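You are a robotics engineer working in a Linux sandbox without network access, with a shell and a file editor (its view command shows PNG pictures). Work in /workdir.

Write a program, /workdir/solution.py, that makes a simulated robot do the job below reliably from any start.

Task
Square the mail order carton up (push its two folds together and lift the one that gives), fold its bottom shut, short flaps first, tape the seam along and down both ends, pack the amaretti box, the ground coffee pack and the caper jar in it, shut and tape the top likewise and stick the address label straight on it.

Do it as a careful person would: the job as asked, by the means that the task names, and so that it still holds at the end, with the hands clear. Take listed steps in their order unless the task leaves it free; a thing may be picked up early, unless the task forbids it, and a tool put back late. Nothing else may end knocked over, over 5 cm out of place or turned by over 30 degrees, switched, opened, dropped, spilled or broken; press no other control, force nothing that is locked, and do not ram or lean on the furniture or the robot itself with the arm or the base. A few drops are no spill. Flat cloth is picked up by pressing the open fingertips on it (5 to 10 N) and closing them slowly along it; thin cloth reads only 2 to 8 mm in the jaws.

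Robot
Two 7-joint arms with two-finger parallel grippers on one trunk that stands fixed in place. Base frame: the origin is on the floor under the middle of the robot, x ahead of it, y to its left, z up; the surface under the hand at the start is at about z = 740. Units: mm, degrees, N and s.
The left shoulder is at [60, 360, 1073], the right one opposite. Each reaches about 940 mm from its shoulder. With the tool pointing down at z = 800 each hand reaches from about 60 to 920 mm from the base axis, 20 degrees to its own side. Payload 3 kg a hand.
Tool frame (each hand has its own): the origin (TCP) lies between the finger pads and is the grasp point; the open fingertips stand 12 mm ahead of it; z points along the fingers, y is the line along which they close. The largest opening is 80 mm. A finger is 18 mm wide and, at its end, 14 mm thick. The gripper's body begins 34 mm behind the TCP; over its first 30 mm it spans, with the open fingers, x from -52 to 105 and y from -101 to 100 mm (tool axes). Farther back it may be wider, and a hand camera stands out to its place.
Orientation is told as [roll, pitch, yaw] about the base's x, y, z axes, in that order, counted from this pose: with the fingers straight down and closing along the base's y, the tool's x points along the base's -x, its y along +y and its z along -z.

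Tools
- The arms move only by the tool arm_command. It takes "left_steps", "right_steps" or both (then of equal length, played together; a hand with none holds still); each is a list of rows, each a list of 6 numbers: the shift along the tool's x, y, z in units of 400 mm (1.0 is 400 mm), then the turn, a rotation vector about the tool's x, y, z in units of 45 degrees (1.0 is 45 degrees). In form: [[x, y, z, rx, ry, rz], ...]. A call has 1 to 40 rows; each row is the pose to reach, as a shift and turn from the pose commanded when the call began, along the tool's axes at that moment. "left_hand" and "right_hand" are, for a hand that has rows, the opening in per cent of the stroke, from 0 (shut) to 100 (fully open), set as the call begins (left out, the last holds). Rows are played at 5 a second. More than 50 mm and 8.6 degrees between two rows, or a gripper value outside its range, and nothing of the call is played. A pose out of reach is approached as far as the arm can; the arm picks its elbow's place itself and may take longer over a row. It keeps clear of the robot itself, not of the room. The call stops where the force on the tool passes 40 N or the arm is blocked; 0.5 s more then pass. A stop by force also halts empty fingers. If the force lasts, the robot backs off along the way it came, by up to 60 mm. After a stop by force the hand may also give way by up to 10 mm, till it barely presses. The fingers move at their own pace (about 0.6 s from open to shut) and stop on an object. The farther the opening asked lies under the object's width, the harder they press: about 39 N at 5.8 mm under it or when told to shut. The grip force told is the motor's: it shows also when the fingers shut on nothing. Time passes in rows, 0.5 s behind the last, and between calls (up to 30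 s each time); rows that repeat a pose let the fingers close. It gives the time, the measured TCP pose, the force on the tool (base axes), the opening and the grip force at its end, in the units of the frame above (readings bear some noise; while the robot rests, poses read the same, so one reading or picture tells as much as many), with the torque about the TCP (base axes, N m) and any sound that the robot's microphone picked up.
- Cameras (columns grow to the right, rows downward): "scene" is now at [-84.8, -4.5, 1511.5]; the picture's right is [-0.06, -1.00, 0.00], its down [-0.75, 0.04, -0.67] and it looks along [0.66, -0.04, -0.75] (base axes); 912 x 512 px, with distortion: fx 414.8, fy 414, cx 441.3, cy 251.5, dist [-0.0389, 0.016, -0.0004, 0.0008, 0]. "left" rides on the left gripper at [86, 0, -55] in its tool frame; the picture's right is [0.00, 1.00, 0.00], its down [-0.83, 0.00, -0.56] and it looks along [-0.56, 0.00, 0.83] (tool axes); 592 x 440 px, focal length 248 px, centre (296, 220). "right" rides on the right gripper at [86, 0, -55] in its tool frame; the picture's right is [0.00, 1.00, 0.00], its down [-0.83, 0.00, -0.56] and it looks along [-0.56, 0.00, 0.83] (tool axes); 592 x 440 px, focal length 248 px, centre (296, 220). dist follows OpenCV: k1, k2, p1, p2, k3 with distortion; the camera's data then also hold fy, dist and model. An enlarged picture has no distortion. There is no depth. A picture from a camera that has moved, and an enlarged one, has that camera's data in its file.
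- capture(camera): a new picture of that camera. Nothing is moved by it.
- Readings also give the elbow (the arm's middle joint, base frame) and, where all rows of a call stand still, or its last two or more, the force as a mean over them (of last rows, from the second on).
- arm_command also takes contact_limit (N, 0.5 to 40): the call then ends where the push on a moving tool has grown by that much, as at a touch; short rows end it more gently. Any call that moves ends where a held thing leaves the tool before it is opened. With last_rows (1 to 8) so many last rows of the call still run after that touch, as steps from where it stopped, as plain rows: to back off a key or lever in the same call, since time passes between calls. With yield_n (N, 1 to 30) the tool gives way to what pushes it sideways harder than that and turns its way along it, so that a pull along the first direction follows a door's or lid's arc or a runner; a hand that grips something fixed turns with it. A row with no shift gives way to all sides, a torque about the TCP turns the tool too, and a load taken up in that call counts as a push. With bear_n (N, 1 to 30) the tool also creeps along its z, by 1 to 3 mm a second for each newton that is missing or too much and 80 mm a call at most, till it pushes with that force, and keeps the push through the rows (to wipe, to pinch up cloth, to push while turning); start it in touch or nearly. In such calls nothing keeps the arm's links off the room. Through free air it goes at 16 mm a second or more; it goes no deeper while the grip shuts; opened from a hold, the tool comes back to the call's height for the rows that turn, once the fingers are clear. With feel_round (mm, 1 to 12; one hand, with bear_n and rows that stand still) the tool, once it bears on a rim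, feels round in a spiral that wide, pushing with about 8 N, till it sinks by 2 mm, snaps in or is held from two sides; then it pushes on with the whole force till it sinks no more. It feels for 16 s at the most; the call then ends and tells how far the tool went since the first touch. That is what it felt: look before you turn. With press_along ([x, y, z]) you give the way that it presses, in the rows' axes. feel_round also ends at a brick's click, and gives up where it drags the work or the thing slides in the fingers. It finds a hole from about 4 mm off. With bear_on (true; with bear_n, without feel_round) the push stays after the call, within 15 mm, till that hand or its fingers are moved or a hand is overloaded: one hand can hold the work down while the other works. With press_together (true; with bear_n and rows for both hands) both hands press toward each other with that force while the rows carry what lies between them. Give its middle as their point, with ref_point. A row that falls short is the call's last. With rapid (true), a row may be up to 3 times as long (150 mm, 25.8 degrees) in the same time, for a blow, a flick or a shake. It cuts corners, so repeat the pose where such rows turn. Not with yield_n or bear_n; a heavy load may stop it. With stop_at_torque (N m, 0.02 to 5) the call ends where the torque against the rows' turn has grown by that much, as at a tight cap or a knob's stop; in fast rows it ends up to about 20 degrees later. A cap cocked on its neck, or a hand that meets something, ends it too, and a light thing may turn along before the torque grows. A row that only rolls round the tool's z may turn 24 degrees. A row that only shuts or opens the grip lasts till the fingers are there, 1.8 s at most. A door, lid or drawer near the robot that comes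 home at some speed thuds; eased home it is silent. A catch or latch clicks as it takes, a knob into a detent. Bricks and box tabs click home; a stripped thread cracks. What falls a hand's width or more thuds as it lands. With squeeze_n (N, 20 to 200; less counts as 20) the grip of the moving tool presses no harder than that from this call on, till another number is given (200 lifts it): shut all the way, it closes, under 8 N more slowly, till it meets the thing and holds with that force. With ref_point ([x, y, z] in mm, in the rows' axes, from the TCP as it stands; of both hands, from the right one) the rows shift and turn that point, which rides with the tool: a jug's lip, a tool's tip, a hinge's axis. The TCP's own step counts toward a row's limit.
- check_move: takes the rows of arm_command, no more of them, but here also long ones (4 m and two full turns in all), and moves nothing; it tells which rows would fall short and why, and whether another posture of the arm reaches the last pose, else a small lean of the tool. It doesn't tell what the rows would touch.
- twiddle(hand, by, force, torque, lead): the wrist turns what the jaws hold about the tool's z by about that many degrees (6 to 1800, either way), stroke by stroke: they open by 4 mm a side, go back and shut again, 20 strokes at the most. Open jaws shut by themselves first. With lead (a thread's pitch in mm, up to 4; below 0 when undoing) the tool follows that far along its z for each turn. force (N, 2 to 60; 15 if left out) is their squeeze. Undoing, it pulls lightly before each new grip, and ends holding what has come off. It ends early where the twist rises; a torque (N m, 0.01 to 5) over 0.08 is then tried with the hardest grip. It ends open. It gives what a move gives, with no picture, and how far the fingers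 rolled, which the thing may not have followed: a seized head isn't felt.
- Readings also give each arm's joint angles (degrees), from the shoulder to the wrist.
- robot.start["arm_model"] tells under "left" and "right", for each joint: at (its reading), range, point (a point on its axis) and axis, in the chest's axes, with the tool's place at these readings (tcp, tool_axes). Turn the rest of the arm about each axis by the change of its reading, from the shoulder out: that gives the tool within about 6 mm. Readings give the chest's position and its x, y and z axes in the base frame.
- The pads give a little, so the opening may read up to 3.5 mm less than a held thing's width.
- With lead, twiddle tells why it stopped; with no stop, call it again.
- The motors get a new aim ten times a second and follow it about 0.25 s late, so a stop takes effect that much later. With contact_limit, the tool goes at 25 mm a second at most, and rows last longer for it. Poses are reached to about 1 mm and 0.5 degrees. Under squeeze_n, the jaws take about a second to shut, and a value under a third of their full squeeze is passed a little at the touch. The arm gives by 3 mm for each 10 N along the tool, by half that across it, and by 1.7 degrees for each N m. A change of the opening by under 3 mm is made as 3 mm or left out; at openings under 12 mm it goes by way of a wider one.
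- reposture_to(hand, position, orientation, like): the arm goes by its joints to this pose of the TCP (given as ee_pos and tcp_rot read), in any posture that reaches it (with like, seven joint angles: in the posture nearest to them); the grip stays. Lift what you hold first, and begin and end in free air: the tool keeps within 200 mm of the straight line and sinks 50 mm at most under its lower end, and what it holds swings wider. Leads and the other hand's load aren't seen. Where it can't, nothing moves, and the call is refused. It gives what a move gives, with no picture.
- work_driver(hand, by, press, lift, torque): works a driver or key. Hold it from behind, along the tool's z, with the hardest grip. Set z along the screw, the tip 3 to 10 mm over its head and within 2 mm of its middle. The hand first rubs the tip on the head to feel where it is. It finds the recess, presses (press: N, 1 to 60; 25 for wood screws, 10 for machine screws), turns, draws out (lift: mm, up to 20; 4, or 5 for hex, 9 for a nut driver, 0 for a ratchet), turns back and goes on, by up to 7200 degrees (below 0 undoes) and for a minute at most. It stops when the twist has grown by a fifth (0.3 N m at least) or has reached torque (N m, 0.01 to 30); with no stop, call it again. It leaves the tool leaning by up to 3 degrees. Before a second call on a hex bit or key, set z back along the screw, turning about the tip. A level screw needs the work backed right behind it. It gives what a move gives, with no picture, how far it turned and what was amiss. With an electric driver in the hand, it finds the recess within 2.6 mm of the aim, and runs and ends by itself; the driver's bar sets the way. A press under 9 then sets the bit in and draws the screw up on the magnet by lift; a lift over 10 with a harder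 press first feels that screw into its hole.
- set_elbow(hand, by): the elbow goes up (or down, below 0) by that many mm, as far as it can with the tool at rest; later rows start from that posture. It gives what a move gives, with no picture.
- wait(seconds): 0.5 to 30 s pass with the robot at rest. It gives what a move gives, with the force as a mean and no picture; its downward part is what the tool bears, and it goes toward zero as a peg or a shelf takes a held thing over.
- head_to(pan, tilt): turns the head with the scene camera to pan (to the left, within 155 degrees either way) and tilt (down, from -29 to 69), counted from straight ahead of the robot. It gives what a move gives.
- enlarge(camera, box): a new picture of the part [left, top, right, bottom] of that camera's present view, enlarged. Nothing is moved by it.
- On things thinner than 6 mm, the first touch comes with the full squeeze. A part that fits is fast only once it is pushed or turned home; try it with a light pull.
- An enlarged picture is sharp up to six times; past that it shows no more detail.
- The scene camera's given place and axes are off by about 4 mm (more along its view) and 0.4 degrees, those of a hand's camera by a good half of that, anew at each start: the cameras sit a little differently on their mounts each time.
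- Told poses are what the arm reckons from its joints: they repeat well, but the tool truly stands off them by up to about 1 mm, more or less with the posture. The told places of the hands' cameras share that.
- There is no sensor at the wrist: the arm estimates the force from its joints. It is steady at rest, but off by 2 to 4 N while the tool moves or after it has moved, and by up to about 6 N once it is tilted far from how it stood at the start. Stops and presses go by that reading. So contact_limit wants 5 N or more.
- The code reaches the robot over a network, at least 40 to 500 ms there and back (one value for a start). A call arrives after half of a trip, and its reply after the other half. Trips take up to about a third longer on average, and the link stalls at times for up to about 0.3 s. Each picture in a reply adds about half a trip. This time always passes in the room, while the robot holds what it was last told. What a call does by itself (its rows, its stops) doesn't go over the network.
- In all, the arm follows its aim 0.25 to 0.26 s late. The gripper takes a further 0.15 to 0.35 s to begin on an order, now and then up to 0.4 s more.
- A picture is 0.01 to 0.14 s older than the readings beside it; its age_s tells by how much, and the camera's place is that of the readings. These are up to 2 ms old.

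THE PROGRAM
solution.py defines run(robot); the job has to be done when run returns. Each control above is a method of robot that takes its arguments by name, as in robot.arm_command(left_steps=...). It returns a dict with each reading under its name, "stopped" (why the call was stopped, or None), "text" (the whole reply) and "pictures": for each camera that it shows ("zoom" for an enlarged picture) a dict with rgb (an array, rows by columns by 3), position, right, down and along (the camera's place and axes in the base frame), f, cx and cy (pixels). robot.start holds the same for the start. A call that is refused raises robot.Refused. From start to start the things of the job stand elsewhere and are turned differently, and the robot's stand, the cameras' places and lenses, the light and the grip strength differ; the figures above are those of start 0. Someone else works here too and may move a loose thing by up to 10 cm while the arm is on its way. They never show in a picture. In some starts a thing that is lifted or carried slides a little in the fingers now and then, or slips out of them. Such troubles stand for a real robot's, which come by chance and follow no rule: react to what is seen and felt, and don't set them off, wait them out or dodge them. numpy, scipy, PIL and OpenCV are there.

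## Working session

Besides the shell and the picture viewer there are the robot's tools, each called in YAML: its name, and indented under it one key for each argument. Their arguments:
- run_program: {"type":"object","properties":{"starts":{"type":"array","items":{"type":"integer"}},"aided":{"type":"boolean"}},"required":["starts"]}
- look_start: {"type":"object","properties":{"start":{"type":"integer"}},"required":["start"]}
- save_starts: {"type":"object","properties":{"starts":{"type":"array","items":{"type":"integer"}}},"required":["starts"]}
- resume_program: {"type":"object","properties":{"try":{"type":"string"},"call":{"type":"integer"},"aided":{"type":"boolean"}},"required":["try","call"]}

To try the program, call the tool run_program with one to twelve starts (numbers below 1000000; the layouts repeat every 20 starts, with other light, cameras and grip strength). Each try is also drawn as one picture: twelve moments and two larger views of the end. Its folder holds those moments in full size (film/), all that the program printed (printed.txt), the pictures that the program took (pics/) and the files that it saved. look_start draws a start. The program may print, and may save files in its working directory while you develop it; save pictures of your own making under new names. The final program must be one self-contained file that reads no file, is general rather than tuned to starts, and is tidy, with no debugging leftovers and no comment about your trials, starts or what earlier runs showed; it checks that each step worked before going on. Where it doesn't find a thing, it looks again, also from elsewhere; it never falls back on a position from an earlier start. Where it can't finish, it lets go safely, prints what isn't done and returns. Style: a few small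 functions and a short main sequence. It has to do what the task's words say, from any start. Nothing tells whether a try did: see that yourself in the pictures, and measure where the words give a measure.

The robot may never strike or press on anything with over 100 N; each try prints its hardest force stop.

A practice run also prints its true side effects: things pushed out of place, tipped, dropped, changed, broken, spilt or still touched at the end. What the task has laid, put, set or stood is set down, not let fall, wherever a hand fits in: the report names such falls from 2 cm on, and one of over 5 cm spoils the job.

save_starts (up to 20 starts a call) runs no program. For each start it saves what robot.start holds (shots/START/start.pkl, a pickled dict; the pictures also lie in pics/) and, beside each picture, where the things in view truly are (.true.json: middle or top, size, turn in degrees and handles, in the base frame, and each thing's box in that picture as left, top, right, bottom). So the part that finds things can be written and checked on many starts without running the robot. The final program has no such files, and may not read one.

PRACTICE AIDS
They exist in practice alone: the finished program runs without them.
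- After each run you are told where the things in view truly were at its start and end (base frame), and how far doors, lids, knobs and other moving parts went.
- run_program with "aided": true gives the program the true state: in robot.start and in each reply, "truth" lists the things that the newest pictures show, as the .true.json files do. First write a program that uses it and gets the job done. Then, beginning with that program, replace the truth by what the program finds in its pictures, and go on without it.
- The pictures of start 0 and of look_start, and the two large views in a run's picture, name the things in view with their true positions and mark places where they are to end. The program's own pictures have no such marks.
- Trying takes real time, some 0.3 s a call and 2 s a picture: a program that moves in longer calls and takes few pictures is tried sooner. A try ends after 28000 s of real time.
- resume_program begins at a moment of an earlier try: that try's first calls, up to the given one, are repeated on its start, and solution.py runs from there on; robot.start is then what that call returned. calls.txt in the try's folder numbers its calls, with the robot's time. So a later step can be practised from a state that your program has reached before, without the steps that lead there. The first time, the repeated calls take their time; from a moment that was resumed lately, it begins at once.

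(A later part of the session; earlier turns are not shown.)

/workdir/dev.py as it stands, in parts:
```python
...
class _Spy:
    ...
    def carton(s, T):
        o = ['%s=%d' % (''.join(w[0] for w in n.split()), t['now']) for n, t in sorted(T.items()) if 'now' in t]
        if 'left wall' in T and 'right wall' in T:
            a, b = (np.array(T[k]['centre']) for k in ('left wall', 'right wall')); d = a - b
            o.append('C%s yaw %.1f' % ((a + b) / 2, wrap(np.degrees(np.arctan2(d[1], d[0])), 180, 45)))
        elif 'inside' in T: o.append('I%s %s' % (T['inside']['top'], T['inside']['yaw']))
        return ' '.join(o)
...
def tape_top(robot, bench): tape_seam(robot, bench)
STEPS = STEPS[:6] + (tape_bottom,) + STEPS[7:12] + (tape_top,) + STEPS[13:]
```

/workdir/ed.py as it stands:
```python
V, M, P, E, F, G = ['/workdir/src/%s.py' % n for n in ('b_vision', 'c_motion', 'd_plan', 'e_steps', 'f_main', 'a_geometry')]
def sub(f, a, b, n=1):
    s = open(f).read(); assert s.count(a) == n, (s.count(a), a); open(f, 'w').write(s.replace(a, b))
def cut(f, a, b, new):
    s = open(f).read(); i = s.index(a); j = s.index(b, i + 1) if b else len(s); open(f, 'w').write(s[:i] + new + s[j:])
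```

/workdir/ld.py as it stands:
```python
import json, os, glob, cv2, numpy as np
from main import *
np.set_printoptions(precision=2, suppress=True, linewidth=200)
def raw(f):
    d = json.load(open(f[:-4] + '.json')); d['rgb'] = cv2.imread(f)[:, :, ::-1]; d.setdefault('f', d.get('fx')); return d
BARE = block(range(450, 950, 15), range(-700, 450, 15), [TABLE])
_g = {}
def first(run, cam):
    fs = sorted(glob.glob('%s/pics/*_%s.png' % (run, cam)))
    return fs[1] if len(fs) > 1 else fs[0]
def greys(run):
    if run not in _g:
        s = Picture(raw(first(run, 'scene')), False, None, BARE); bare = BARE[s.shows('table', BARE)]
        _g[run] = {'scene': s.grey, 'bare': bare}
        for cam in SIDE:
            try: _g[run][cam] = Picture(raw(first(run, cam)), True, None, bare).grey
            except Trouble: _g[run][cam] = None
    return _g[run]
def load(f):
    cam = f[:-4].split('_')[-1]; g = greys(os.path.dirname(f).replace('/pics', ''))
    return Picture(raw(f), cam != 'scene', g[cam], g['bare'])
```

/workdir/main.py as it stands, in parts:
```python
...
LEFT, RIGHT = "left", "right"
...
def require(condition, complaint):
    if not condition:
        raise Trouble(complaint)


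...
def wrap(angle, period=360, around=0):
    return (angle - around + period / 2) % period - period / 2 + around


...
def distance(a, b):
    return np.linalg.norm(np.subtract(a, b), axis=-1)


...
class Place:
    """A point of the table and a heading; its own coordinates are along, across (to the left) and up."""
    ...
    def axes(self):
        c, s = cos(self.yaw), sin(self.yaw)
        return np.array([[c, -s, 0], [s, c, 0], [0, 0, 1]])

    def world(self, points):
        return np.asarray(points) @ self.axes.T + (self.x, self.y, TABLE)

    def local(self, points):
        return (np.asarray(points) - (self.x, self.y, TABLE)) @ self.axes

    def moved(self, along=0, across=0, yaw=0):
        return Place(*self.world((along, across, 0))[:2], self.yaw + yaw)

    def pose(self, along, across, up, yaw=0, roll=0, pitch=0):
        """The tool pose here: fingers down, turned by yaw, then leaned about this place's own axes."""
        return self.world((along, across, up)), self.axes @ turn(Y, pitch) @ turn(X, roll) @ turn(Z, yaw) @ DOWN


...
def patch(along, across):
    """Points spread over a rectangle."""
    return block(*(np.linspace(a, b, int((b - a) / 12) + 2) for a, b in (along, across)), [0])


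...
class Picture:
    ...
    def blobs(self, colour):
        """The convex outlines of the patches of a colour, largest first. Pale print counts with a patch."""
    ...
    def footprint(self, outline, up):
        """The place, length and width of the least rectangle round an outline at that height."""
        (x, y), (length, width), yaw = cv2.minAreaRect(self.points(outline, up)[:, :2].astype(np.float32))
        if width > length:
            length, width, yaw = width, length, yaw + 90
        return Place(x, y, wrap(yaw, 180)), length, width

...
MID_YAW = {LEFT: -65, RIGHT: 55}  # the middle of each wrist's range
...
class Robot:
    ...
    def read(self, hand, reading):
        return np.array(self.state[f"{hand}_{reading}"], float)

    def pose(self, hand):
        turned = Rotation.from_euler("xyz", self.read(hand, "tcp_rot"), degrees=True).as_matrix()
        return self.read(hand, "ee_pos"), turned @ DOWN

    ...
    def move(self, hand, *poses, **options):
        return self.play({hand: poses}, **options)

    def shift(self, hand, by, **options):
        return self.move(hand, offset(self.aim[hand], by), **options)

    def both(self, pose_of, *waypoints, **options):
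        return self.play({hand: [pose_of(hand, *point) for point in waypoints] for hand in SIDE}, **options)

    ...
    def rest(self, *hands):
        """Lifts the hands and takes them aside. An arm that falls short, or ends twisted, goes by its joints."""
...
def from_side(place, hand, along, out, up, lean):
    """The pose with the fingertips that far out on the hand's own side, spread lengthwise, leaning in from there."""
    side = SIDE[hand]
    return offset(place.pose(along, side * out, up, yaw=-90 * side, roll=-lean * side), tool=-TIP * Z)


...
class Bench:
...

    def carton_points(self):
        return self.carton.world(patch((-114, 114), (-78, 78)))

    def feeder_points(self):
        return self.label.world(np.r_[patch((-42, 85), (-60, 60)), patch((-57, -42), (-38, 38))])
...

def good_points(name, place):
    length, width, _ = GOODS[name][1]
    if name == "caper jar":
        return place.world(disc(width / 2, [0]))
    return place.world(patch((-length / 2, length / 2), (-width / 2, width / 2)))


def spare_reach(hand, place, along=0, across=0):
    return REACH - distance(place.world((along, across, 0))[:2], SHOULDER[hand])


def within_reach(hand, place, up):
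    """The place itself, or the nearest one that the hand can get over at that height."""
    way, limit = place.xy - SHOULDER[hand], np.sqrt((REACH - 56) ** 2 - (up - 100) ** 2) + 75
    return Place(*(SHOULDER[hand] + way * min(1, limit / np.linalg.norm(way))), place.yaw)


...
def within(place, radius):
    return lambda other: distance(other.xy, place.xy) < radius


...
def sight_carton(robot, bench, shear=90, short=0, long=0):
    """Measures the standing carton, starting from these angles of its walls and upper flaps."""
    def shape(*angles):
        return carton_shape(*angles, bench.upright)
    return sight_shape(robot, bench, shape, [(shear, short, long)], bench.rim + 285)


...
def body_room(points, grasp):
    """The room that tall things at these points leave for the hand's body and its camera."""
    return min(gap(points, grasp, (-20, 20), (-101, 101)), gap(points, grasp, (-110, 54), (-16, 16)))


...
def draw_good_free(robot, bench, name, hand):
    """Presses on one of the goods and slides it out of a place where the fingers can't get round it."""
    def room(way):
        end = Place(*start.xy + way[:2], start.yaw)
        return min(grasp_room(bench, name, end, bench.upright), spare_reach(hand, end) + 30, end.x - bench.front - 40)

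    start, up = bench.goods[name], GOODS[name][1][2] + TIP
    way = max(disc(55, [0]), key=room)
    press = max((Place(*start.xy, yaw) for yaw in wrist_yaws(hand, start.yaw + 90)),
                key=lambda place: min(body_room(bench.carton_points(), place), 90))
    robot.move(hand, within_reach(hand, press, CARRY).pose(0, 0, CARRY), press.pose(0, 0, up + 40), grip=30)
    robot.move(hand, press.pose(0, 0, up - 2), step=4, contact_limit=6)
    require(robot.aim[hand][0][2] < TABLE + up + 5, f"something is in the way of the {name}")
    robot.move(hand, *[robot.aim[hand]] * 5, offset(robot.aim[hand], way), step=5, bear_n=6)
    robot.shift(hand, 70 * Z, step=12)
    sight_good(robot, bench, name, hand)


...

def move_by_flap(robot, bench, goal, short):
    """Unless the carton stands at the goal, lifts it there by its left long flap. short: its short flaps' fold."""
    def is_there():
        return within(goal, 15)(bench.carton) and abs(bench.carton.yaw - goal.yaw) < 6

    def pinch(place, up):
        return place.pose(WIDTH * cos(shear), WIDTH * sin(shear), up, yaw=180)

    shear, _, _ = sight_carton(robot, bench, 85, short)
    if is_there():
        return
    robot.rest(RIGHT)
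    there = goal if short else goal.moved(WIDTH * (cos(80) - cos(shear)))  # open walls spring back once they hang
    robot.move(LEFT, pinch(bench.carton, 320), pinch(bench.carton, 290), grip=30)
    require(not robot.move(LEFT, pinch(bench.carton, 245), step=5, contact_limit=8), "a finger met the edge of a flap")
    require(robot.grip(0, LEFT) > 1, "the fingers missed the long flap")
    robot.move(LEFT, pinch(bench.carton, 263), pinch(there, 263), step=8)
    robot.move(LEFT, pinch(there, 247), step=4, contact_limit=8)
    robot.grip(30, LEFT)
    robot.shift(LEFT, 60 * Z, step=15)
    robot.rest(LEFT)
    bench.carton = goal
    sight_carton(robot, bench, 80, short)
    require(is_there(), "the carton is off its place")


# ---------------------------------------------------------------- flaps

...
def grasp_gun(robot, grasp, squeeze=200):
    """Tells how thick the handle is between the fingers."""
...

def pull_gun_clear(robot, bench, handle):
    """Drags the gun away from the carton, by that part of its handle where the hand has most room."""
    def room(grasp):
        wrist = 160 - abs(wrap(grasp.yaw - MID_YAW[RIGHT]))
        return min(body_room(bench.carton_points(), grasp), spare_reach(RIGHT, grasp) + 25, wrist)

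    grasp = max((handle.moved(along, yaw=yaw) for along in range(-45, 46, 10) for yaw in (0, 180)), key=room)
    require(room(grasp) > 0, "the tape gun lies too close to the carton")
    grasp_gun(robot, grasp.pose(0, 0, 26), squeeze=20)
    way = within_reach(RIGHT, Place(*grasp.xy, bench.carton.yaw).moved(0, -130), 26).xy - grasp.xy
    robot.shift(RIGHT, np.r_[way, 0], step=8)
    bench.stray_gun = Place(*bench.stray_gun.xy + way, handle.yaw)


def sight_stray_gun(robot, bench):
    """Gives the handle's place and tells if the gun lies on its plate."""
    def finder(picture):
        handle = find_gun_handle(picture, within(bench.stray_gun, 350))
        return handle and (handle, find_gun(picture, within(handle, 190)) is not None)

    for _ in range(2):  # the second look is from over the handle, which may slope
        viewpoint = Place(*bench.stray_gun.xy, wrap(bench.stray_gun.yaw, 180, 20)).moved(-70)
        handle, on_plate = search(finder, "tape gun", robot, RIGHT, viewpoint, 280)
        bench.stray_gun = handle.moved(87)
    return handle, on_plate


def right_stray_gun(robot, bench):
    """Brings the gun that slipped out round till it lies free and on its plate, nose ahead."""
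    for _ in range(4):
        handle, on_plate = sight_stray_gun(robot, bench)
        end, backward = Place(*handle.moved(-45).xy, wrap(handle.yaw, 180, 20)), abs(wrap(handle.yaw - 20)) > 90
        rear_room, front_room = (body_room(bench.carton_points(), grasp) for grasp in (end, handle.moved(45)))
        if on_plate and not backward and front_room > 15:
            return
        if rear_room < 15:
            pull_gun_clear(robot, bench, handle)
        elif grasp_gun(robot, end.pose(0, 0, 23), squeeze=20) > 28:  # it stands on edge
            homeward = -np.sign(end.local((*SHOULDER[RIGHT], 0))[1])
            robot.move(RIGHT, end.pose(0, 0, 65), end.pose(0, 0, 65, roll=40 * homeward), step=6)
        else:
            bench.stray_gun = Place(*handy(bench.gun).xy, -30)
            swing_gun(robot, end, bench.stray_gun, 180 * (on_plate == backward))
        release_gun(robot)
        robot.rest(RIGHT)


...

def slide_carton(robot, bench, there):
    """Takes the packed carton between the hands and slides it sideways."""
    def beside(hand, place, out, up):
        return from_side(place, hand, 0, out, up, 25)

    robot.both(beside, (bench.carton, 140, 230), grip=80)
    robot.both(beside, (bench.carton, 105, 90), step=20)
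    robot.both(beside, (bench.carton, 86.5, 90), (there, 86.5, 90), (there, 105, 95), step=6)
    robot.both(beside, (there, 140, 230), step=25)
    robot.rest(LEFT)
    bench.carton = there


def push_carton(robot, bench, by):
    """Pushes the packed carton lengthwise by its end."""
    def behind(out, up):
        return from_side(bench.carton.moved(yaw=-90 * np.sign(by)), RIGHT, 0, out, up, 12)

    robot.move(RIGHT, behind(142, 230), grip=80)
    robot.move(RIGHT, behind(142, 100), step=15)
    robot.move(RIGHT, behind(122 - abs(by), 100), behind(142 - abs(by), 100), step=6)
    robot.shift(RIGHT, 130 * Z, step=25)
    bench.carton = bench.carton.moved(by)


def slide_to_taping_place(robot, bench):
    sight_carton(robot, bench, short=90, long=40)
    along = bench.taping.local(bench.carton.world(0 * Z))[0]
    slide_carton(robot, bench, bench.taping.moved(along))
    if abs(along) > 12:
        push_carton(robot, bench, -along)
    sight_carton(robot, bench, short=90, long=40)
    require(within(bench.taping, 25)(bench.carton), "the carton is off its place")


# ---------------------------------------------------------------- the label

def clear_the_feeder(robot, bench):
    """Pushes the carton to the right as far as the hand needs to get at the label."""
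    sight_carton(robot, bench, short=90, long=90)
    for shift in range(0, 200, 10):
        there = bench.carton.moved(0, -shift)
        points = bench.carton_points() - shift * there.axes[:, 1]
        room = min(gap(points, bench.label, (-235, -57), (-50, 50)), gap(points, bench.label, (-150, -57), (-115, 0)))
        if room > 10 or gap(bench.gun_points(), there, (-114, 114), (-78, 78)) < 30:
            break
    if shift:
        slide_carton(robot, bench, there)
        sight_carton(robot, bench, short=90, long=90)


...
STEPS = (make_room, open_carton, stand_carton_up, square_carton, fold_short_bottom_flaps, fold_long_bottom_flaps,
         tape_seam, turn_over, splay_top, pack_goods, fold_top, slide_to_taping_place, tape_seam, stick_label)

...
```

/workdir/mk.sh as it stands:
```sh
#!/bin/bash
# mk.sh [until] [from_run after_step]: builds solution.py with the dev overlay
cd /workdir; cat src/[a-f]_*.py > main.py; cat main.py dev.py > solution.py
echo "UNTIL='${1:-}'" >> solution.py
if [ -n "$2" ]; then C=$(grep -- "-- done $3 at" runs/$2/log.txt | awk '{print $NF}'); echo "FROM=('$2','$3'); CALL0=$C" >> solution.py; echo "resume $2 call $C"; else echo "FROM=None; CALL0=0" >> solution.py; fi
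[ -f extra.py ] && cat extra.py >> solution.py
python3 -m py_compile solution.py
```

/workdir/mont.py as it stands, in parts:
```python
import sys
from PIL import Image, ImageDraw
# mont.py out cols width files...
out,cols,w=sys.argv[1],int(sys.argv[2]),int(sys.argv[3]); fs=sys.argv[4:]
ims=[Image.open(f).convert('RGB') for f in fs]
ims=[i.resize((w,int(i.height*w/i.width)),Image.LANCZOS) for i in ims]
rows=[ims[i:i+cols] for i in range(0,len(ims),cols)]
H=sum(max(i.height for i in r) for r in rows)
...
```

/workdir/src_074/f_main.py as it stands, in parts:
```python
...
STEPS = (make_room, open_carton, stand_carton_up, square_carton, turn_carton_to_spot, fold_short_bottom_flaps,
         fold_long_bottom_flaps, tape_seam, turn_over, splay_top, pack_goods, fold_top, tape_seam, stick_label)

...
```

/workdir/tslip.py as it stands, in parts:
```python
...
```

View /workdir/v/m.png

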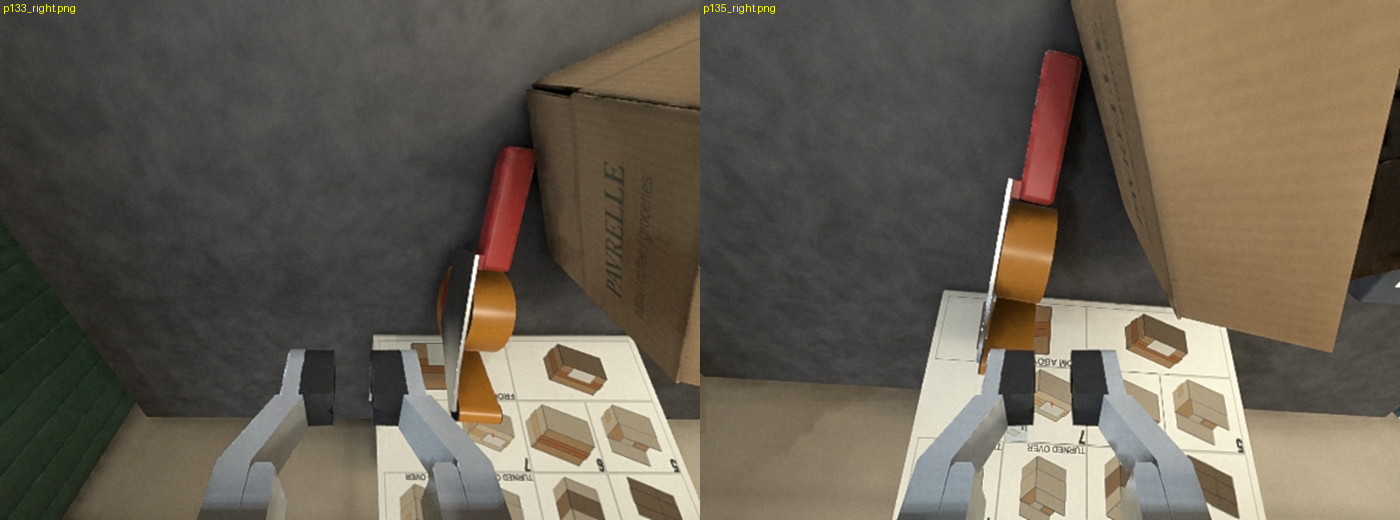

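```bash
cd /workdir && python3 - <<'EOF'
from ed import *
sub(P, '''    def carton_points(self):
        return self.carton.world(patch((-114, 114), (-78, 78)))

''', '')
sub(P, '''def good_points(name, place):''', '''def carton_points(place):
    return place.world(patch((-114, 114), (-78, 78)))


def good_points(name, place):''')
sub(E, "body_room(bench.carton_points(), place), 90))", "body_room(carton_points(bench.carton), place), 90))")
sub(E, '''        points = bench.carton_points() - shift * there.axes[:, 1]
''', '''        points = carton_points(there)
''')
# move the sliding functions up, beside move_by_flap
s = open(E).read()
i = s.index('def slide_carton('); j = s.index('# ---------------------------------------------------------------- the label')
s = s[:i] + s[j:]
new = '''def slide_carton(robot, bench, there):
    """Takes the carton between the hands, just under its rim, and slides it sideways."""
    def beside(hand, place, out, up):
        return from_side(place, hand, 0, out, bench.rim + up, 25)

    robot.both(beside, (bench.carton, 140, 118), grip=80)
    robot.both(beside, (bench.carton, 105, -22), step=20)
    robot.both(beside, (bench.carton, 86.5, -22), (there, 86.5, -22), (there, 105, -17), step=6)
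    robot.both(beside, (there, 140, 118), step=25)
    robot.rest(LEFT)
    bench.carton = there


def push_carton(robot, bench, by):
    """Pushes the carton lengthwise by its end."""
    def behind(out, up):
        return from_side(bench.carton.moved(yaw=-90 * np.sign(by)), RIGHT, 0, out, bench.rim + up, 12)

    robot.move(RIGHT, behind(142, 118), grip=80)
    robot.move(RIGHT, behind(142, -12), step=15)
    robot.move(RIGHT, behind(122 - abs(by), -12), behind(142 - abs(by), -12), step=6)
    robot.shift(RIGHT, 130 * Z, step=25)
    bench.carton = bench.carton.moved(by)


def slide_to_taping_place(robot, bench):
    sight_carton(robot, bench, short=90, long=40)
    if stands_at(bench.carton, bench.taping, 18):
        return
    along = bench.taping.local(bench.carton.world(0 * Z))[0]
    slide_carton(robot, bench, bench.taping.moved(along))
    if abs(along) > 12:
        push_carton(robot, bench, -along)
    sight_carton(robot, bench, short=90, long=40)
    require(stands_at(bench.carton, bench.taping, 25), "the carton is off its place")


'''
k = s.index('# ---------------------------------------------------------------- flaps')
s = s[:k] + new + s[k:]
open(E, 'w').write(s)
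sub(E, '''def move_by_flap(robot, bench, goal, short):
    """Unless the carton stands at the goal, lifts it there by its left long flap. short: its short flaps' fold."""
    def is_there():
        return within(goal, 15)(bench.carton) and abs(bench.carton.yaw - goal.yaw) < 6

''', '''# ---------------------------------------------------------------- moving the carton

def stands_at(place, goal, tolerance):
    return distance(place.xy, goal.xy) < tolerance and abs(place.yaw - goal.yaw) < 0.4 * tolerance


def move_by_flap(robot, bench, goal, short):
    """Unless the carton stands at the goal, lifts it there by its left long flap. short: its short flaps' fold."""
''')
sub(E, "    if is_there():\n", "    if stands_at(bench.carton, goal, 15):\n")
sub(E, 'require(is_there(), "the carton is off its place")', 'require(stands_at(bench.carton, goal, 15), "the carton is off its place")')
cut(E, 'def pull_gun_clear(', 'def sight_stray_gun(', '''def part_gun_and_carton(robot, bench, handle):
    """Drags the gun aside by that part of its handle where the hand has most room; if it has none, the carton."""
    def room(grasp):
        wrist = 160 - abs(wrap(grasp.yaw - MID_YAW[RIGHT]))
        return min(body_room(carton_points(bench.carton), grasp), spare_reach(RIGHT, grasp) + 25, wrist)

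    sight_carton(robot, bench, short=90, long=40)
    grasp = max((handle.moved(along, yaw=yaw) for along in range(-45, 46, 10) for yaw in (0, 180)), key=room)
    if room(grasp) > 5:
        grasp_gun(robot, grasp.pose(0, 0, 26), squeeze=20)
        way = within_reach(RIGHT, Place(*grasp.xy, bench.carton.yaw).moved(0, -130), 26).xy - grasp.xy
        robot.shift(RIGHT, np.r_[way, 0], step=8)
        bench.stray_gun = Place(*bench.stray_gun.xy + way, handle.yaw)
    else:
        require(within(bench.taping, 80)(bench.carton), "the tape gun lies too close to the carton")
        slide_carton(robot, bench, bench.carton.moved(0, 55))


''')
sub(E, '''    for _ in range(4):
        handle, on_plate = sight_stray_gun(robot, bench)''', '''    for _ in range(7):
        handle, on_plate = sight_stray_gun(robot, bench)''')
sub(E, '''        rear_room, front_room = (body_room(bench.carton_points(), grasp) for grasp in (end, handle.moved(45)))
        if on_plate and not backward and front_room > 15:
            return
        if rear_room < 15:
            pull_gun_clear(robot, bench, handle)
''', '''        if on_plate and not backward and body_room(carton_points(bench.taping), handle.moved(45)) > 25:
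            return
        if body_room(carton_points(bench.carton), end) < 15:
            part_gun_and_carton(robot, bench, handle)
''')
sub(E, '''        right_stray_gun(robot, bench)
    sight_carton(robot, bench, short=90, long=40)
''', '''        right_stray_gun(robot, bench)
    slide_to_taping_place(robot, bench)
''')
sub(F, "fold_top, slide_to_taping_place, tape_seam", "fold_top, tape_seam")
s=open('dev.py').read()
s=s.replace("STEPS = STEPS[:6] + (tape_bottom,) + STEPS[7:12] + (tape_top,) + STEPS[13:]","STEPS = STEPS[:6] + (tape_bottom,) + STEPS[7:11] + (tape_top,) + STEPS[12:]")
open('dev.py','w').write(s)
EOF
grep -n "carton_points" src/*.py | cut -c1-150; grep -n "^\[13[0-2]\]" runs/106_start129/log.txt | cut -c1-80; cat > extra.py <<'EOF'
CALL0=131
_DO=DO
def DO(step, robot, bench):
    if step.__name__=='tape_bottom': bench.stray_gun=Place(626.6,-456.9)
    _DO(step, robot, bench)
EOF
./mk.sh tape_bottom 106_start129 fold_long_bottom_flaps; awk 'length>120' main.py
```

```text
src/d_plan.py:43:def carton_points(place):
src/e_steps.py:67:                key=lambda place: min(body_room(carton_points(bench.carton), place), 90))
src/e_steps.py:455:        return min(body_room(carton_points(bench.carton), grasp), spare_reach(RIGHT, grasp) + 25, wrist)
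src/e_steps.py:487:        if on_plate and not backward and body_room(carton_points(bench.taping), handle.moved(45)) > 25:
src/e_steps.py:489:        if body_room(carton_points(bench.carton), end) < 15:
src/e_steps.py:763:        points = carton_points(there)
168:[130] rest:501 t=326 l p[ 451.5  418.7 1101.1] r[0 0 0] F[-0.5  1.6  1.8] T[
169:[131] rest:501 t=330 r p[ 450.4 -559.3 1099.4] r[0 0 0] F[1.  0.8 2. ] T[13 
170:[132] search:589 t=332 r p[ 556.9 -456.7 1019.8] r[0 0 0] F[ 0.  -0.5  1.3] 
resume 106_start129 call 103
```

resume_program:
  try: "106_start129"
  call: 131
  aided: true

```text
start 129: the program ran to its end; ended at 538 s after 105 calls; force stops 0; side effects: none; picture: runs/107_start129/film.png
truly, at the start (base frame, mm): mail order carton middle [560.0, -135.0, 742.0], turned -90.0 degrees; amaretti box middle [468.0, 77.0, 765.0], turned 88.0 degrees; mail order carton inside top [510.0, -135.0, 818.0], turned -90.0 degrees; ground coffee pack middle [444.0, 243.0, 762.0], turned -133.0 degrees; caper jar middle [576.0, 191.0, 770.0], turned 104.0 degrees; address label middle [665.0, 150.0, 815.0], turned -90.0 degrees; label feeder middle [691.0, 150.0, 777.0], turned -90.0 degrees; mail order carton back wall middle [560.0, -285.0, 751.0], turned to 178.0 degrees (shut 90.0, open 0.0); mail order carton back top flap middle [654.0, -285.0, 751.0], turned to 0.0 degrees (shut 90.0, open 0.0); mail order carton back bottom flap middle [466.0, -285.0, 751.0], turned to 0.0 degrees (shut 90.0, open 0.0); mail order carton left wall middle [560.0, -100.0, 748.0], turned to 2.0 degrees (shut 90.0, open 0.0); mail order carton front top flap middle [654.0, -135.0, 742.0], turned to 0.0 degrees (shut 90.0, open 0.0);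 mail order carton front bottom flap middle [466.0, -135.0, 742.0], turned to 0.0 degrees (shut 90.0, open 0.0); mail order carton left top flap middle [650.0, -100.0, 748.0], turned to 0.0 degrees (shut 90.0, open 0.0); mail order carton left bottom flap middle [470.0, -100.0, 748.0], turned to 0.0 degrees (shut 90.0, open 0.0); red tape gun middle [634.0, -566.0, 769.0], turned 10.0 degrees
truly, at the end (base frame, mm): mail order carton middle [505.0, -50.0, 871.0], turned -154.0 degrees; amaretti box middle [461.0, 99.0, 765.0], turned 180.0 degrees; ground coffee pack middle [444.0, 243.0, 762.0], turned -133.0 degrees; caper jar middle [576.0, 191.0, 770.0], turned 104.0 degrees; address label middle [665.0, 150.0, 815.0], turned -90.0 degrees; mail order carton back bottom flap middle [553.0, -164.0, 950.0], turned to 52.5 degrees (shut 90.0, open 0.0); mail order carton right bottom flap middle [470.0, -155.0, 921.0], turned to 93.2 degrees (shut 90.0, open 0.0); mail order carton back wall middle [566.0, -191.0, 871.0], turned to 92.6 degrees (shut 90.0, open 0.0)
truly, parts that move: mail order carton back wall turns from 90 (shut) to 0 (open) degrees: 178 at the start, 45 to 178 on the way, 92.6 at the end; mail order carton back top flap turns from 90 (shut) to 0 (open) degrees: 0 at the start, -0.7 to 3.1 on the way, 1 at the end; mail order carton back bottom flap turns from 90 (shut) to 0 (open) degrees: 0 at the start, -19 to 89.1 on the way, 52.5 at the end; mail order carton left wall turns from 90 (shut) to 0 (open) degrees: 2 at the start, 2 to 135 on the way, 87.4 at the end; mail order carton front top flap turns from 90 (shut) to 0 (open) degrees: 0 at the start, 0 to 2.3 on the way, 1.4 at the end; mail order carton front bottom flap turns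 from 90 (shut) to 0 (open) degrees: 0 at the start, -2.1 to 89.4 on the way, 52.7 at the end; mail order carton left top flap turns from 90 (shut) to 0 (open) degrees: 0 at the start, -1.8 to 0 on the way, -1.3 at the end; mail order carton left bottom flap turns from 90 (shut) to 0 (open) degrees: 0 at the start, 0 to 165.9 on the way, 91.3 at the end
tape_bottom: something is in the way of the tape gun
tape_bottom: something is in the way of the tape gun
tape_bottom: something is in the way of the tape gun
tape_bottom: something is in the way of the tape gun
tape_bottom: something is in the way of the tape gun
tape_bottom: something is in the way of the tape gun
FAILED in tape_bottom call 235 GivenUp()
clock 537.1 real 203 s
```

```bash
cd /workdir && grep -v "let_go\|rest\|shows" runs/107_start129/log.txt | head -34 | cut -c1-200 | sed 's/bbf=.*C\[/C[/'
```

```text
== tape_bottom
[132] search:590 t=332 r p[ 557.  -457.2 1019.2] r[0 0 0] F[ 0.1 -1.2 -0.3] T[ 8  6 -2] o12.0 g0 e1393  
[133] picture right C[ 559. -169.  871.] yaw 26.6 gun[696.0, -299.0, 789.0] y-7 t90 h[603.0, -288.0, 772.0]
   saw tape gun (619.8 -285.1 5.8) False err -76.2 13.9 12.8 match 0.00
[134] search:590 t=334 r p[ 636.9 -284.5 1018.6] r[0 1 6] F[-0.7 -0.6  0.6] T[ 17 -13  15] o12.0 g0 e1371  
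[135] picture right bbf=52 btf=1 bw=92 fbf=52 ftf=1 lbf=91 ltf=-1 lw=87 I[562.0, -167.0, 921.0] -153.0 gun[696.0, -299.0, 789.0] y-7 t90 h[603.0, -288.0, 772.0]
   saw tape gun (615.4 -294.3 -6.2) False err -80.6 4.7 0.8 match 0.00
[136] search:590 t=337 r p[ 513.5 -194.  1211.1] r[ 0  0 26] F[ 0.3 -1.1 -0.1] T[31 -5  7] o12.0 g0 e1398  
[137] picture right C[ 559. -169.  871.] yaw 26.6 
   saw carton (560.2 -168.2 26.2) [88.2 94.5 52.8]  match 0.94
[138] slide_carton:1024 t=342 l p[ 494.   -36.8 1056.8] r[  0 -25 -64] F[-0.7  0.3  0.2] T[-21  -3   1] o80.0 g0 e1390 | r p[ 624.6 -299.8 1055. ] r[  0 -25 116] F[ 0.6 -1.8 -0.9] T[33 -7  3] o79.8 g0
[139] slide_carton:1025 t=344 l p[508.4 -68.1 917.3] r[  0 -25 -64] F[0.5 1.5 1.7] T[-16   8  -5] o80.0 g0 e1347 | r p[ 608.8 -268.8  914.9] r[  0 -25 116] F[ 0.9 -0.4  0. ] T[44  3  6] o79.8 g0 e1346
[140] slide_carton:1026 t=349 l p[487.5 -21.  920.6] r[  0 -25 -64] F[ 1.3 -0.6  0.6] T[-1  3 -9] o80.0 g0 e1365 | r p[ 584.1 -218.9  919.2] r[  0 -25 116] F[ 1.4 -0.5  0.2] T[25  8 -1] o79.8 g0 e1355
[141] slide_carton:1027 t=351 l p[ 472.7   10.9 1054.5] r[  0 -25 -64] F[1.3 0.6 0.3] T[  0  -7 -18] o80.0 g0 e1397 | r p[ 601.4 -250.5 1055.1] r[  0 -25 116] F[-0.4 -0.6 -0.2] T[ 22 -11   3] o79.8 g0
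[143] release_gun:1190 t=358 r p[ 600.9 -250.4 1054.8] r[  0 -25 116] F[ 0.8 -0.6  0.3] T[18 -2  3] o51.8 g0 e1377  
[144] release_gun:1191 t=360 r p[ 600.9 -249.4 1114.6] r[  0 -25 116] F[ 1.3 -2.   1.2] T[35  8  8] o51.8 g0 e1382  
[146] search:590 t=367 r p[ 632.8 -295.8 1019.5] r[ 0  0 -6] F[-1.  -0.6  0.3] T[ 30  -6 -25] o51.8 g0 e1374  
[147] picture right bbf=52 btf=1 bw=92 fbf=52 ftf=1 lbf=91 ltf=-1 lw=87 I[538.0, -119.0, 921.0] -154.0 gun[696.0, -299.0, 789.0] y-7 t90 h[603.0, -288.0, 772.0]
   saw tape gun (615.4 -296.7 -5.7) False err -80.6 2.3 1.3 match 0.94
[148] search:590 t=368 r p[ 632.9 -298.5 1018.7] r[ 0  0 -6] F[-0.3  1.3  0.1] T[13 13 -1] o51.8 g0 e1374  
[149] picture right bbf=52 btf=1 bw=92 fbf=52 ftf=1 lbf=91 ltf=-1 lw=87 I[538.0, -119.0, 921.0] -154.0 gun[696.0, -299.0, 789.0] y-7 t90 h[603.0, -288.0, 772.0]
   saw tape gun (616.6 -296.8 -4.9) False err -79.4 2.2 2.1 match 0.94
[150] search:590 t=372 r p[ 489.4 -143.4 1210.9] r[ 0  0 26] F[-0.8 -1.3  1.7] T[33  4  3] o51.8 g0 e1399  
[151] picture right C[ 535.5 -121.   871. ] yaw 26.0 
   saw carton (535.9 -120.9 26.5) [87.6 93.6 51.7]  match 0.95
[152] grasp_gun:1182 t=376 r p[ 660.8 -302.9  824.5] r[ 0  0 -5] F[ 1.2  0.4 -0.3] T[15 14 16] o57.8 g0 e1301  
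[153] grasp_gun:1183 t=379 r p[ 661.1 -302.6  796.5] r[ 0  0 -5] F[-1.5  1.4  1.6] T[-18 -10   0] o57.8 g0 e1287  stopped in row 8 (right hand): the force on the tool changed by as much as was asked; 
!! TROUBLE <run_path>.Trouble: something is in the way of the tape gun
[154] picture scene C[ 535.5 -121.   871. ] yaw 26.0 gun[697.0, -299.0, 789.0] y-7 t90 h[604.0, -288.0, 772.0]
[161] search:590 t=396 r p[ 635.  -297.1 1020.4] r[ 0  1 -5] F[-0.1  0.  -0.7] T[20  5 23] o69.8 g0 e1373  
[162] picture right C[ 535.5 -121.   871. ] yaw 26.0 gun[697.0, -299.0, 789.0] y-6 t90 h[604.0, -289.0, 772.0]
   saw tape gun (617.1 -295.2 -6.5) False err -79.9 3.8 -0.5 match 0.95
[163] search:590 t=397 r p[ 635.1 -297.4 1020.4] r[ 0  1 -6] F[0.4 0.7 0.3] T[ 2 13 17] o69.8 g0 e1372  
[164] picture right C[ 535.5 -121.   871. ] yaw 26.0 gun[697.0, -299.0, 789.0] y-6 t90 h[604.0, -289.0, 772.0]
```

```bash
cd /workdir && python3 - <<'EOF'
from ed import *
sub(E, "for along in range(-45, 46, 10) for yaw in (0, 180)), key=room)", "for along in range(-45, 11, 11) for yaw in (0, 180)), key=room)")
EOF
./mk.sh tape_bottom 106_start129 fold_long_bottom_flaps
```

```text
resume 106_start129 call 103
```

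resume_program:
  try: "106_start129"
  call: 131
  aided: true

```text
start 129: the program ran to its end; ended at 676 s after 175 calls; force stops 0; side effects: none; picture: runs/108_start129/film.png
truly, at the start (base frame, mm): mail order carton middle [560.0, -135.0, 742.0], turned -90.0 degrees; amaretti box middle [468.0, 77.0, 765.0], turned 88.0 degrees; mail order carton inside top [510.0, -135.0, 818.0], turned -90.0 degrees; ground coffee pack middle [444.0, 243.0, 762.0], turned -133.0 degrees; caper jar middle [576.0, 191.0, 770.0], turned 104.0 degrees; address label middle [665.0, 150.0, 815.0], turned -90.0 degrees; label feeder middle [691.0, 150.0, 777.0], turned -90.0 degrees; mail order carton back wall middle [560.0, -285.0, 751.0], turned to 178.0 degrees (shut 90.0, open 0.0); mail order carton back top flap middle [654.0, -285.0, 751.0], turned to 0.0 degrees (shut 90.0, open 0.0); mail order carton back bottom flap middle [466.0, -285.0, 751.0], turned to 0.0 degrees (shut 90.0, open 0.0); mail order carton left wall middle [560.0, -100.0, 748.0], turned to 2.0 degrees (shut 90.0, open 0.0); mail order carton front top flap middle [654.0, -135.0, 742.0], turned to 0.0 degrees (shut 90.0, open 0.0); mail order carton front bottom flap middle [466.0, -135.0, 742.0], turned to 0.0 degrees (shut 90.0, open 0.0); mail order carton left top flap middle [650.0, -100.0, 748.0], turned to 0.0 degrees (shut 90.0, open 0.0); mail order carton left bottom flap middle [470.0, -100.0, 748.0], turned to 0.0 degrees (shut 90.0, open 0.0); red tape gun middle [634.0, -566.0, 769.0], turned 10.0 degrees
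truly, at the end (base frame, mm): mail order carton middle [528.0, -98.0, 871.0], turned -155.0 degrees; amaretti box middle [461.0, 99.0, 765.0], turned 180.0 degrees; ground coffee pack middle [444.0, 243.0, 762.0], turned -133.0 degrees; caper jar middle [576.0, 191.0, 770.0], turned 104.0 degrees; address label middle [665.0, 150.0, 815.0], turned -90.0 degrees; mail order carton back bottom flap middle [575.0, -212.0, 950.0], turned to 53.1 degrees (shut 90.0, open 0.0); mail order carton right bottom flap middle [492.0, -202.0, 921.0], turned to 92.9 degrees (shut 90.0, open 0.0); mail order carton right wall middle [457.0, -217.0, 871.0], turned to 87.4 degrees (shut 90.0, open 0.0); mail order carton back wall middle [588.0, -240.0, 871.0], turned to 92.6 degrees (shut 90.0, open 0.0)
truly, parts that move: mail order carton back wall turns from 90 (shut) to 0 (open) degrees: 178 at the start, 92.6 to 178 on the way, 92.6 at the end; mail order carton back top flap turns from 90 (shut) to 0 (open) degrees: 0 at the start, -0.3 to 1.6 on the way, 1.6 at the end; mail order carton back bottom flap turns from 90 (shut) to 0 (open) degrees: 0 at the start, 0 to 90 on the way, 53.1 at the end; mail order carton left wall turns from 90 (shut) to 0 (open) degrees: 2 at the start, 2 to 87.4 on the way, 87.4 at the end; mail order carton front top flap turns from 90 (shut) to 0 (open) degrees: 0 at the start, 0 to 1.7 on the way, 0.9 at the end; mail order carton front bottom flap turns from 90 (shut) to 0 (open) degrees: 0 at the start, 0 to 90 on the way, 53.1 at the end; mail order carton left top flap turns from 90 (shut) to 0 (open) degrees: 0 at the start, -1.3 to 0 on the way, -0.8 at the end; mail order carton left bottom flap turns from 90 (shut) to 0 (open) degrees: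 0 at the start, 0 to 91.3 on the way, 89.8 at the end
tape_bottom: the arm was stopped: stopped in row 23 (right hand): the held thing left the tool; the commanded pose is now the measured one
tape_bottom: the tape gun is not to be seen
tape_bottom: the tape gun is not to be seen
tape_bottom: the tape gun is not to be seen
tape_bottom: the tape gun is not to be seen
tape_bottom: the tape gun is not to be seen
FAILED in tape_bottom call 305 GivenUp()
clock 675.0 real 386 s
```

```bash
cd /workdir && grep -v "let_go\|rest\|shows\|slide_carton\|picture\|search" runs/108_start129/log.txt | head -60 | cut -c1-150 | sed 's/F\[.*\] T\[[^]]*\]//'; python3 tslip.py 'runs/108*' | cut -c1-200; ls runs/108_start129/*.png | sed 's/.*\///' | tr '\n' ' '
```

```text
== tape_bottom
   saw tape gun (619.5 -283.1 3.0) False err -76.5 15.9 10.0 match 0.00
   saw tape gun (616.0 -293.9 -7.0) False err -80.0 5.1 -0.0 match 0.00
   saw carton (560.0 -168.2 26.1) [87.9 93.2 51.9]  match 0.94
[143] release_gun:1190 t=359 r p[ 600.2 -249.2 1054.7] r[  0 -25 116]  o51.8 g0 e1376  
[144] release_gun:1191 t=361 r p[ 600.4 -250.  1114.7] r[  0 -25 116]  o51.8 g0 e1381  
   saw tape gun (616.1 -296.3 -5.9) False err -79.9 2.7 1.1 match 0.94
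   saw tape gun (616.3 -295.1 -6.4) False err -79.7 3.9 0.6 match 0.94
   saw carton (537.6 -119.9 26.1) [87.9 95.4 51.9]  match 0.95
[152] grasp_gun:1182 t=377 r p[ 625.8 -298.4  824.9] r[ 0  0 -7]  o57.8 g0 e1319  
[153] grasp_gun:1183 t=380 r p[ 625.9 -298.1  765. ] r[ 0  0 -7]  o57.8 g0 e1286  
[154] grasp_gun:1184 t=384 r p[ 625.7 -298.   764.8] r[ 0  0 -6]  o34.4 g19 e1286  
[155] part_gun_and_carton:1222 t=388 r p[ 682.  -415.3  764.4] r[ 0  0 -6]  o34.3 g18 e1258  
[156] release_gun:1190 t=391 r p[ 682.  -415.2  764.4] r[ 0  0 -6]  o52.2 g0 e1258  
[157] release_gun:1191 t=393 r p[ 681.8 -415.2  824.7] r[ 0  0 -6]  o52.2 g0 e1291  
   saw tape gun (671.4 -420.9 -4.5) False err -80.6 -0.9 -0.5 match 0.95
   saw tape gun (672.0 -418.3 -6.1) False err -80.0 1.7 -2.1 match 0.95
[163] grasp_gun:1182 t=404 r p[ 627.1 -412.5  823.4] r[ 0  0 -6]  o58.3 g0 e1317  
[164] grasp_gun:1183 t=407 r p[ 627.9 -413.3  763.6] r[ 0  0 -6]  o58.3 g0 e1285  
[165] grasp_gun:1184 t=411 r p[ 627.8 -413.3  763.4] r[ 0  0 -6]  o34.6 g19 e1285  
[166] right_stray_gun:1253 t=416 r p[ 627.3 -413.1  805.6] r[40  0 -6]  o34.0 g19 e1273  
[167] release_gun:1190 t=418 r p[ 627.3 -413.1  805.4] r[40  0 -6]  o52.0 g0 e1273  
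[168] release_gun:1191 t=420 r p[ 627.2 -413.4  864.8] r[40  0 -6]  o52.0 g0 e1306  
   saw tape gun (666.0 -430.7 -31.3) True err -80.0 29.3 -0.3 match 0.71
   saw tape gun (665.1 -430.9 -31.8) True err -80.9 29.1 -0.8 match 0.71
   saw carton (534.6 -115.6 24.9) [87.8 93.6 52.8]  match 0.94
   saw carton (560.1 -167.6 24.0) [87.3 95.  52. ]  match 0.95
[186] hold_long_flaps:1304 t=463 l p[ 496.1 -197.6 1010.7] r[ 0  0 24]  o80.0 g0 e1293 [ 33  34  25  82 -16  68  84] 
[187] hold_long_flaps:1305 t=465 l p[ 496.2 -197.4 1011.1] r[ 0  0 24]  o80.0 g0 e1298 [46 32  8 82 -5 66 79] 
[188] hold_long_flaps:1306 t=466 l p[ 496.3 -197.2  982. ] r[ 0  0 24]  o80.0 g0 e1292 [46 33  8 84 -5 63 79] 
[189] hold_long_flaps:1309 t=468 l p[ 496.4 -197.3  978. ] r[ 0  0 24]  o64.0 g0 e1291 [46 34  8 85 -5 62 79] 
[190] hold_long_flaps:1309 t=469 l p[ 496.5 -197.4  971.7] r[ 0  0 24]  o51.0 g0 e1290 [46 34  8 85 -5 62 79] 
[191] hold_long_flaps:1309 t=471 l p[ 497.  -198.   962.5] r[ 0  0 24]  o42.0 g0 e1287 [46 34  8 85 -6 60 79] 
[192] hold_long_flaps:1309 t=472 l p[ 496.9 -197.3  953.5] r[ 0  0 24]  o35.8 g0 e1286 [46 35  8 86 -6 59 79] 
[193] hold_long_flaps:1309 t=474 l p[ 496.8 -197.5  941.2] r[ 0  0 24]  o32.3 g0 e1281 [46 36  8 86 -6 58 79] 
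[194] hold_long_flaps:1310 t=478 r p[ 656.2 -311.2 1117.8] r[  0   0 114]  o80.0 g0 e1376 [  25    8  -22  102    3   70 
   held at (559.1 -168.6 24.0) match 0.94
   saw tape gun (746.1 -459.5 -30.6)  err 0.1 0.5 0.4 match 0.66
[198] grasp_gun:1182 t=487 r p[ 704.1 -452.6  829.6] r[  0 -18 -31]  o57.0 g0 e1290  
[199] grasp_gun:1183 t=490 r p[ 704.8 -452.3  770.2] r[  0 -18 -31]  o57.0 g0 e1253  
[200] grasp_gun:1184 t=493 r p[ 704.2 -452.5  769.5] r[  0 -18 -30]  o22.0 g39 e1253  
[202] using_gun:1288 t=495 r p[ 703.5 -452.9  839.3] r[  0 -18 -30]  o22.0 g39 e1296  
[203] run_tape:1362 t=502 r p[ 659.1 -285.4 1156.5] r[ 51  63 -19]  o0.0 g28 e1320  stopped in row 23 (right hand): th
!! TROUBLE <run_path>.Trouble: the arm was stopped: stopped in row 23 (right hand): the held thing left the tool; the commanded pose is now the measur
!! TROUBLE <run_path>.Trouble: the tape gun is not to be seen
!! TROUBLE <run_path>.Trouble: the tape gun is not to be seen
!! TROUBLE <run_path>.Trouble: the tape gun is not to be seen
!! TROUBLE <run_path>.Trouble: the tape gun is not to be seen
!! TROUBLE <run_path>.Trouble: the tape gun is not to be seen
Traceback (most recent call last):
  File "solution.py", line 1696, in run
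    DO(step, robot, bench)
    ~~^^^^^^^^^^^^^^^^^^^^
  File "solution.py", line 1736, in DO
    _DO(step, robot, bench)
    ~~~^^^^^^^^^^^^^^^^^^^^
  File "solution.py", line 1709, in DO
    def DO(step, robot, bench): attempt(step, robot, bench) if RETRY else step(robot, bench)
                                ~~~~~~~^^^^^^^^^^^^^^^^^^^^
  File "solution.py", line 1611, in attempt
108_start129 203 run_tape r [ 659.1 -285.4 1156.5]  red ta [747.0, -458.0, 769.0] y-31 -> [768.0, -143.0, 769.0] y-117 tilt 0
film.png p133_right.png p135_right.png p137_right.png p147_right.png p149_right.png p151_right.png p160_right.png p162_right.png p172_right.png p174_right.png p176_right.png p183_right.png p195_right.png p197_right.png p201_right.png p204_scene.png p212_right.png p214_right.png p216_right.png p218_right.png p220_right.png p222_right.png p223_scene.png p231_right.png p233_right.png p235_right.png p237_right.png p239_right.png p241_right.png p242_scene.png p250_right.png p252_right.png p254_right.png p256_right.png p258_right.png p260_right.png p261_scene.png p269_right.png p271_right.png p273_right.png p275_right.png p277_right.png p279_right.png p280_scene.png p288_right.png p290_right.png p292_right.png p294_right.png p296_right.png p298_right.png p299_scene.png p306_scene.png 
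```

```bash
cd /workdir && R=runs/108_start129; python3 mont.py v/m.png 4 480 $R/p212_right.png $R/p214_right.png $R/p216_right.png $R/p218_right.png $R/p220_right.png $R/p222_right.png $R/p306_scene.png; python3 - <<'EOF'
from ld import *
import ld
ld._g['runs/108_start129']=greys('runs/106_start129')
for n in (212,214,216,218,220,222):
    p=load('runs/108_start129/p%d_right.png'%n)
    print(n,[(np.round(q.xy),round(q.yaw),round(l),round(w)) for q,l,w in (p.footprint(o,32) for o in p.blobs('red')[:4])])
EOF
```

```text
212 [(array([ 786., -177.]), 27, 77, 60), (array([539., -22.]), -68, 30, 21)]
214 [(array([493.,  54.]), 34, 52, 19), (array([ 786., -198.]), 26, 31, 19)]
216 [(array([488.,  90.]), -90, 72, 46), (array([823., -38.]), 10, 19, 14)]
218 [(array([ 783., -159.]), -90, 77, 75), (array([787., -88.]), 50, 26, 9)]
220 [(array([ 779., -171.]), 38, 77, 73)]
222 [(array([478.,  81.]), 34, 161, 71), (array([807., -81.]), -90, 23, 15)]
```

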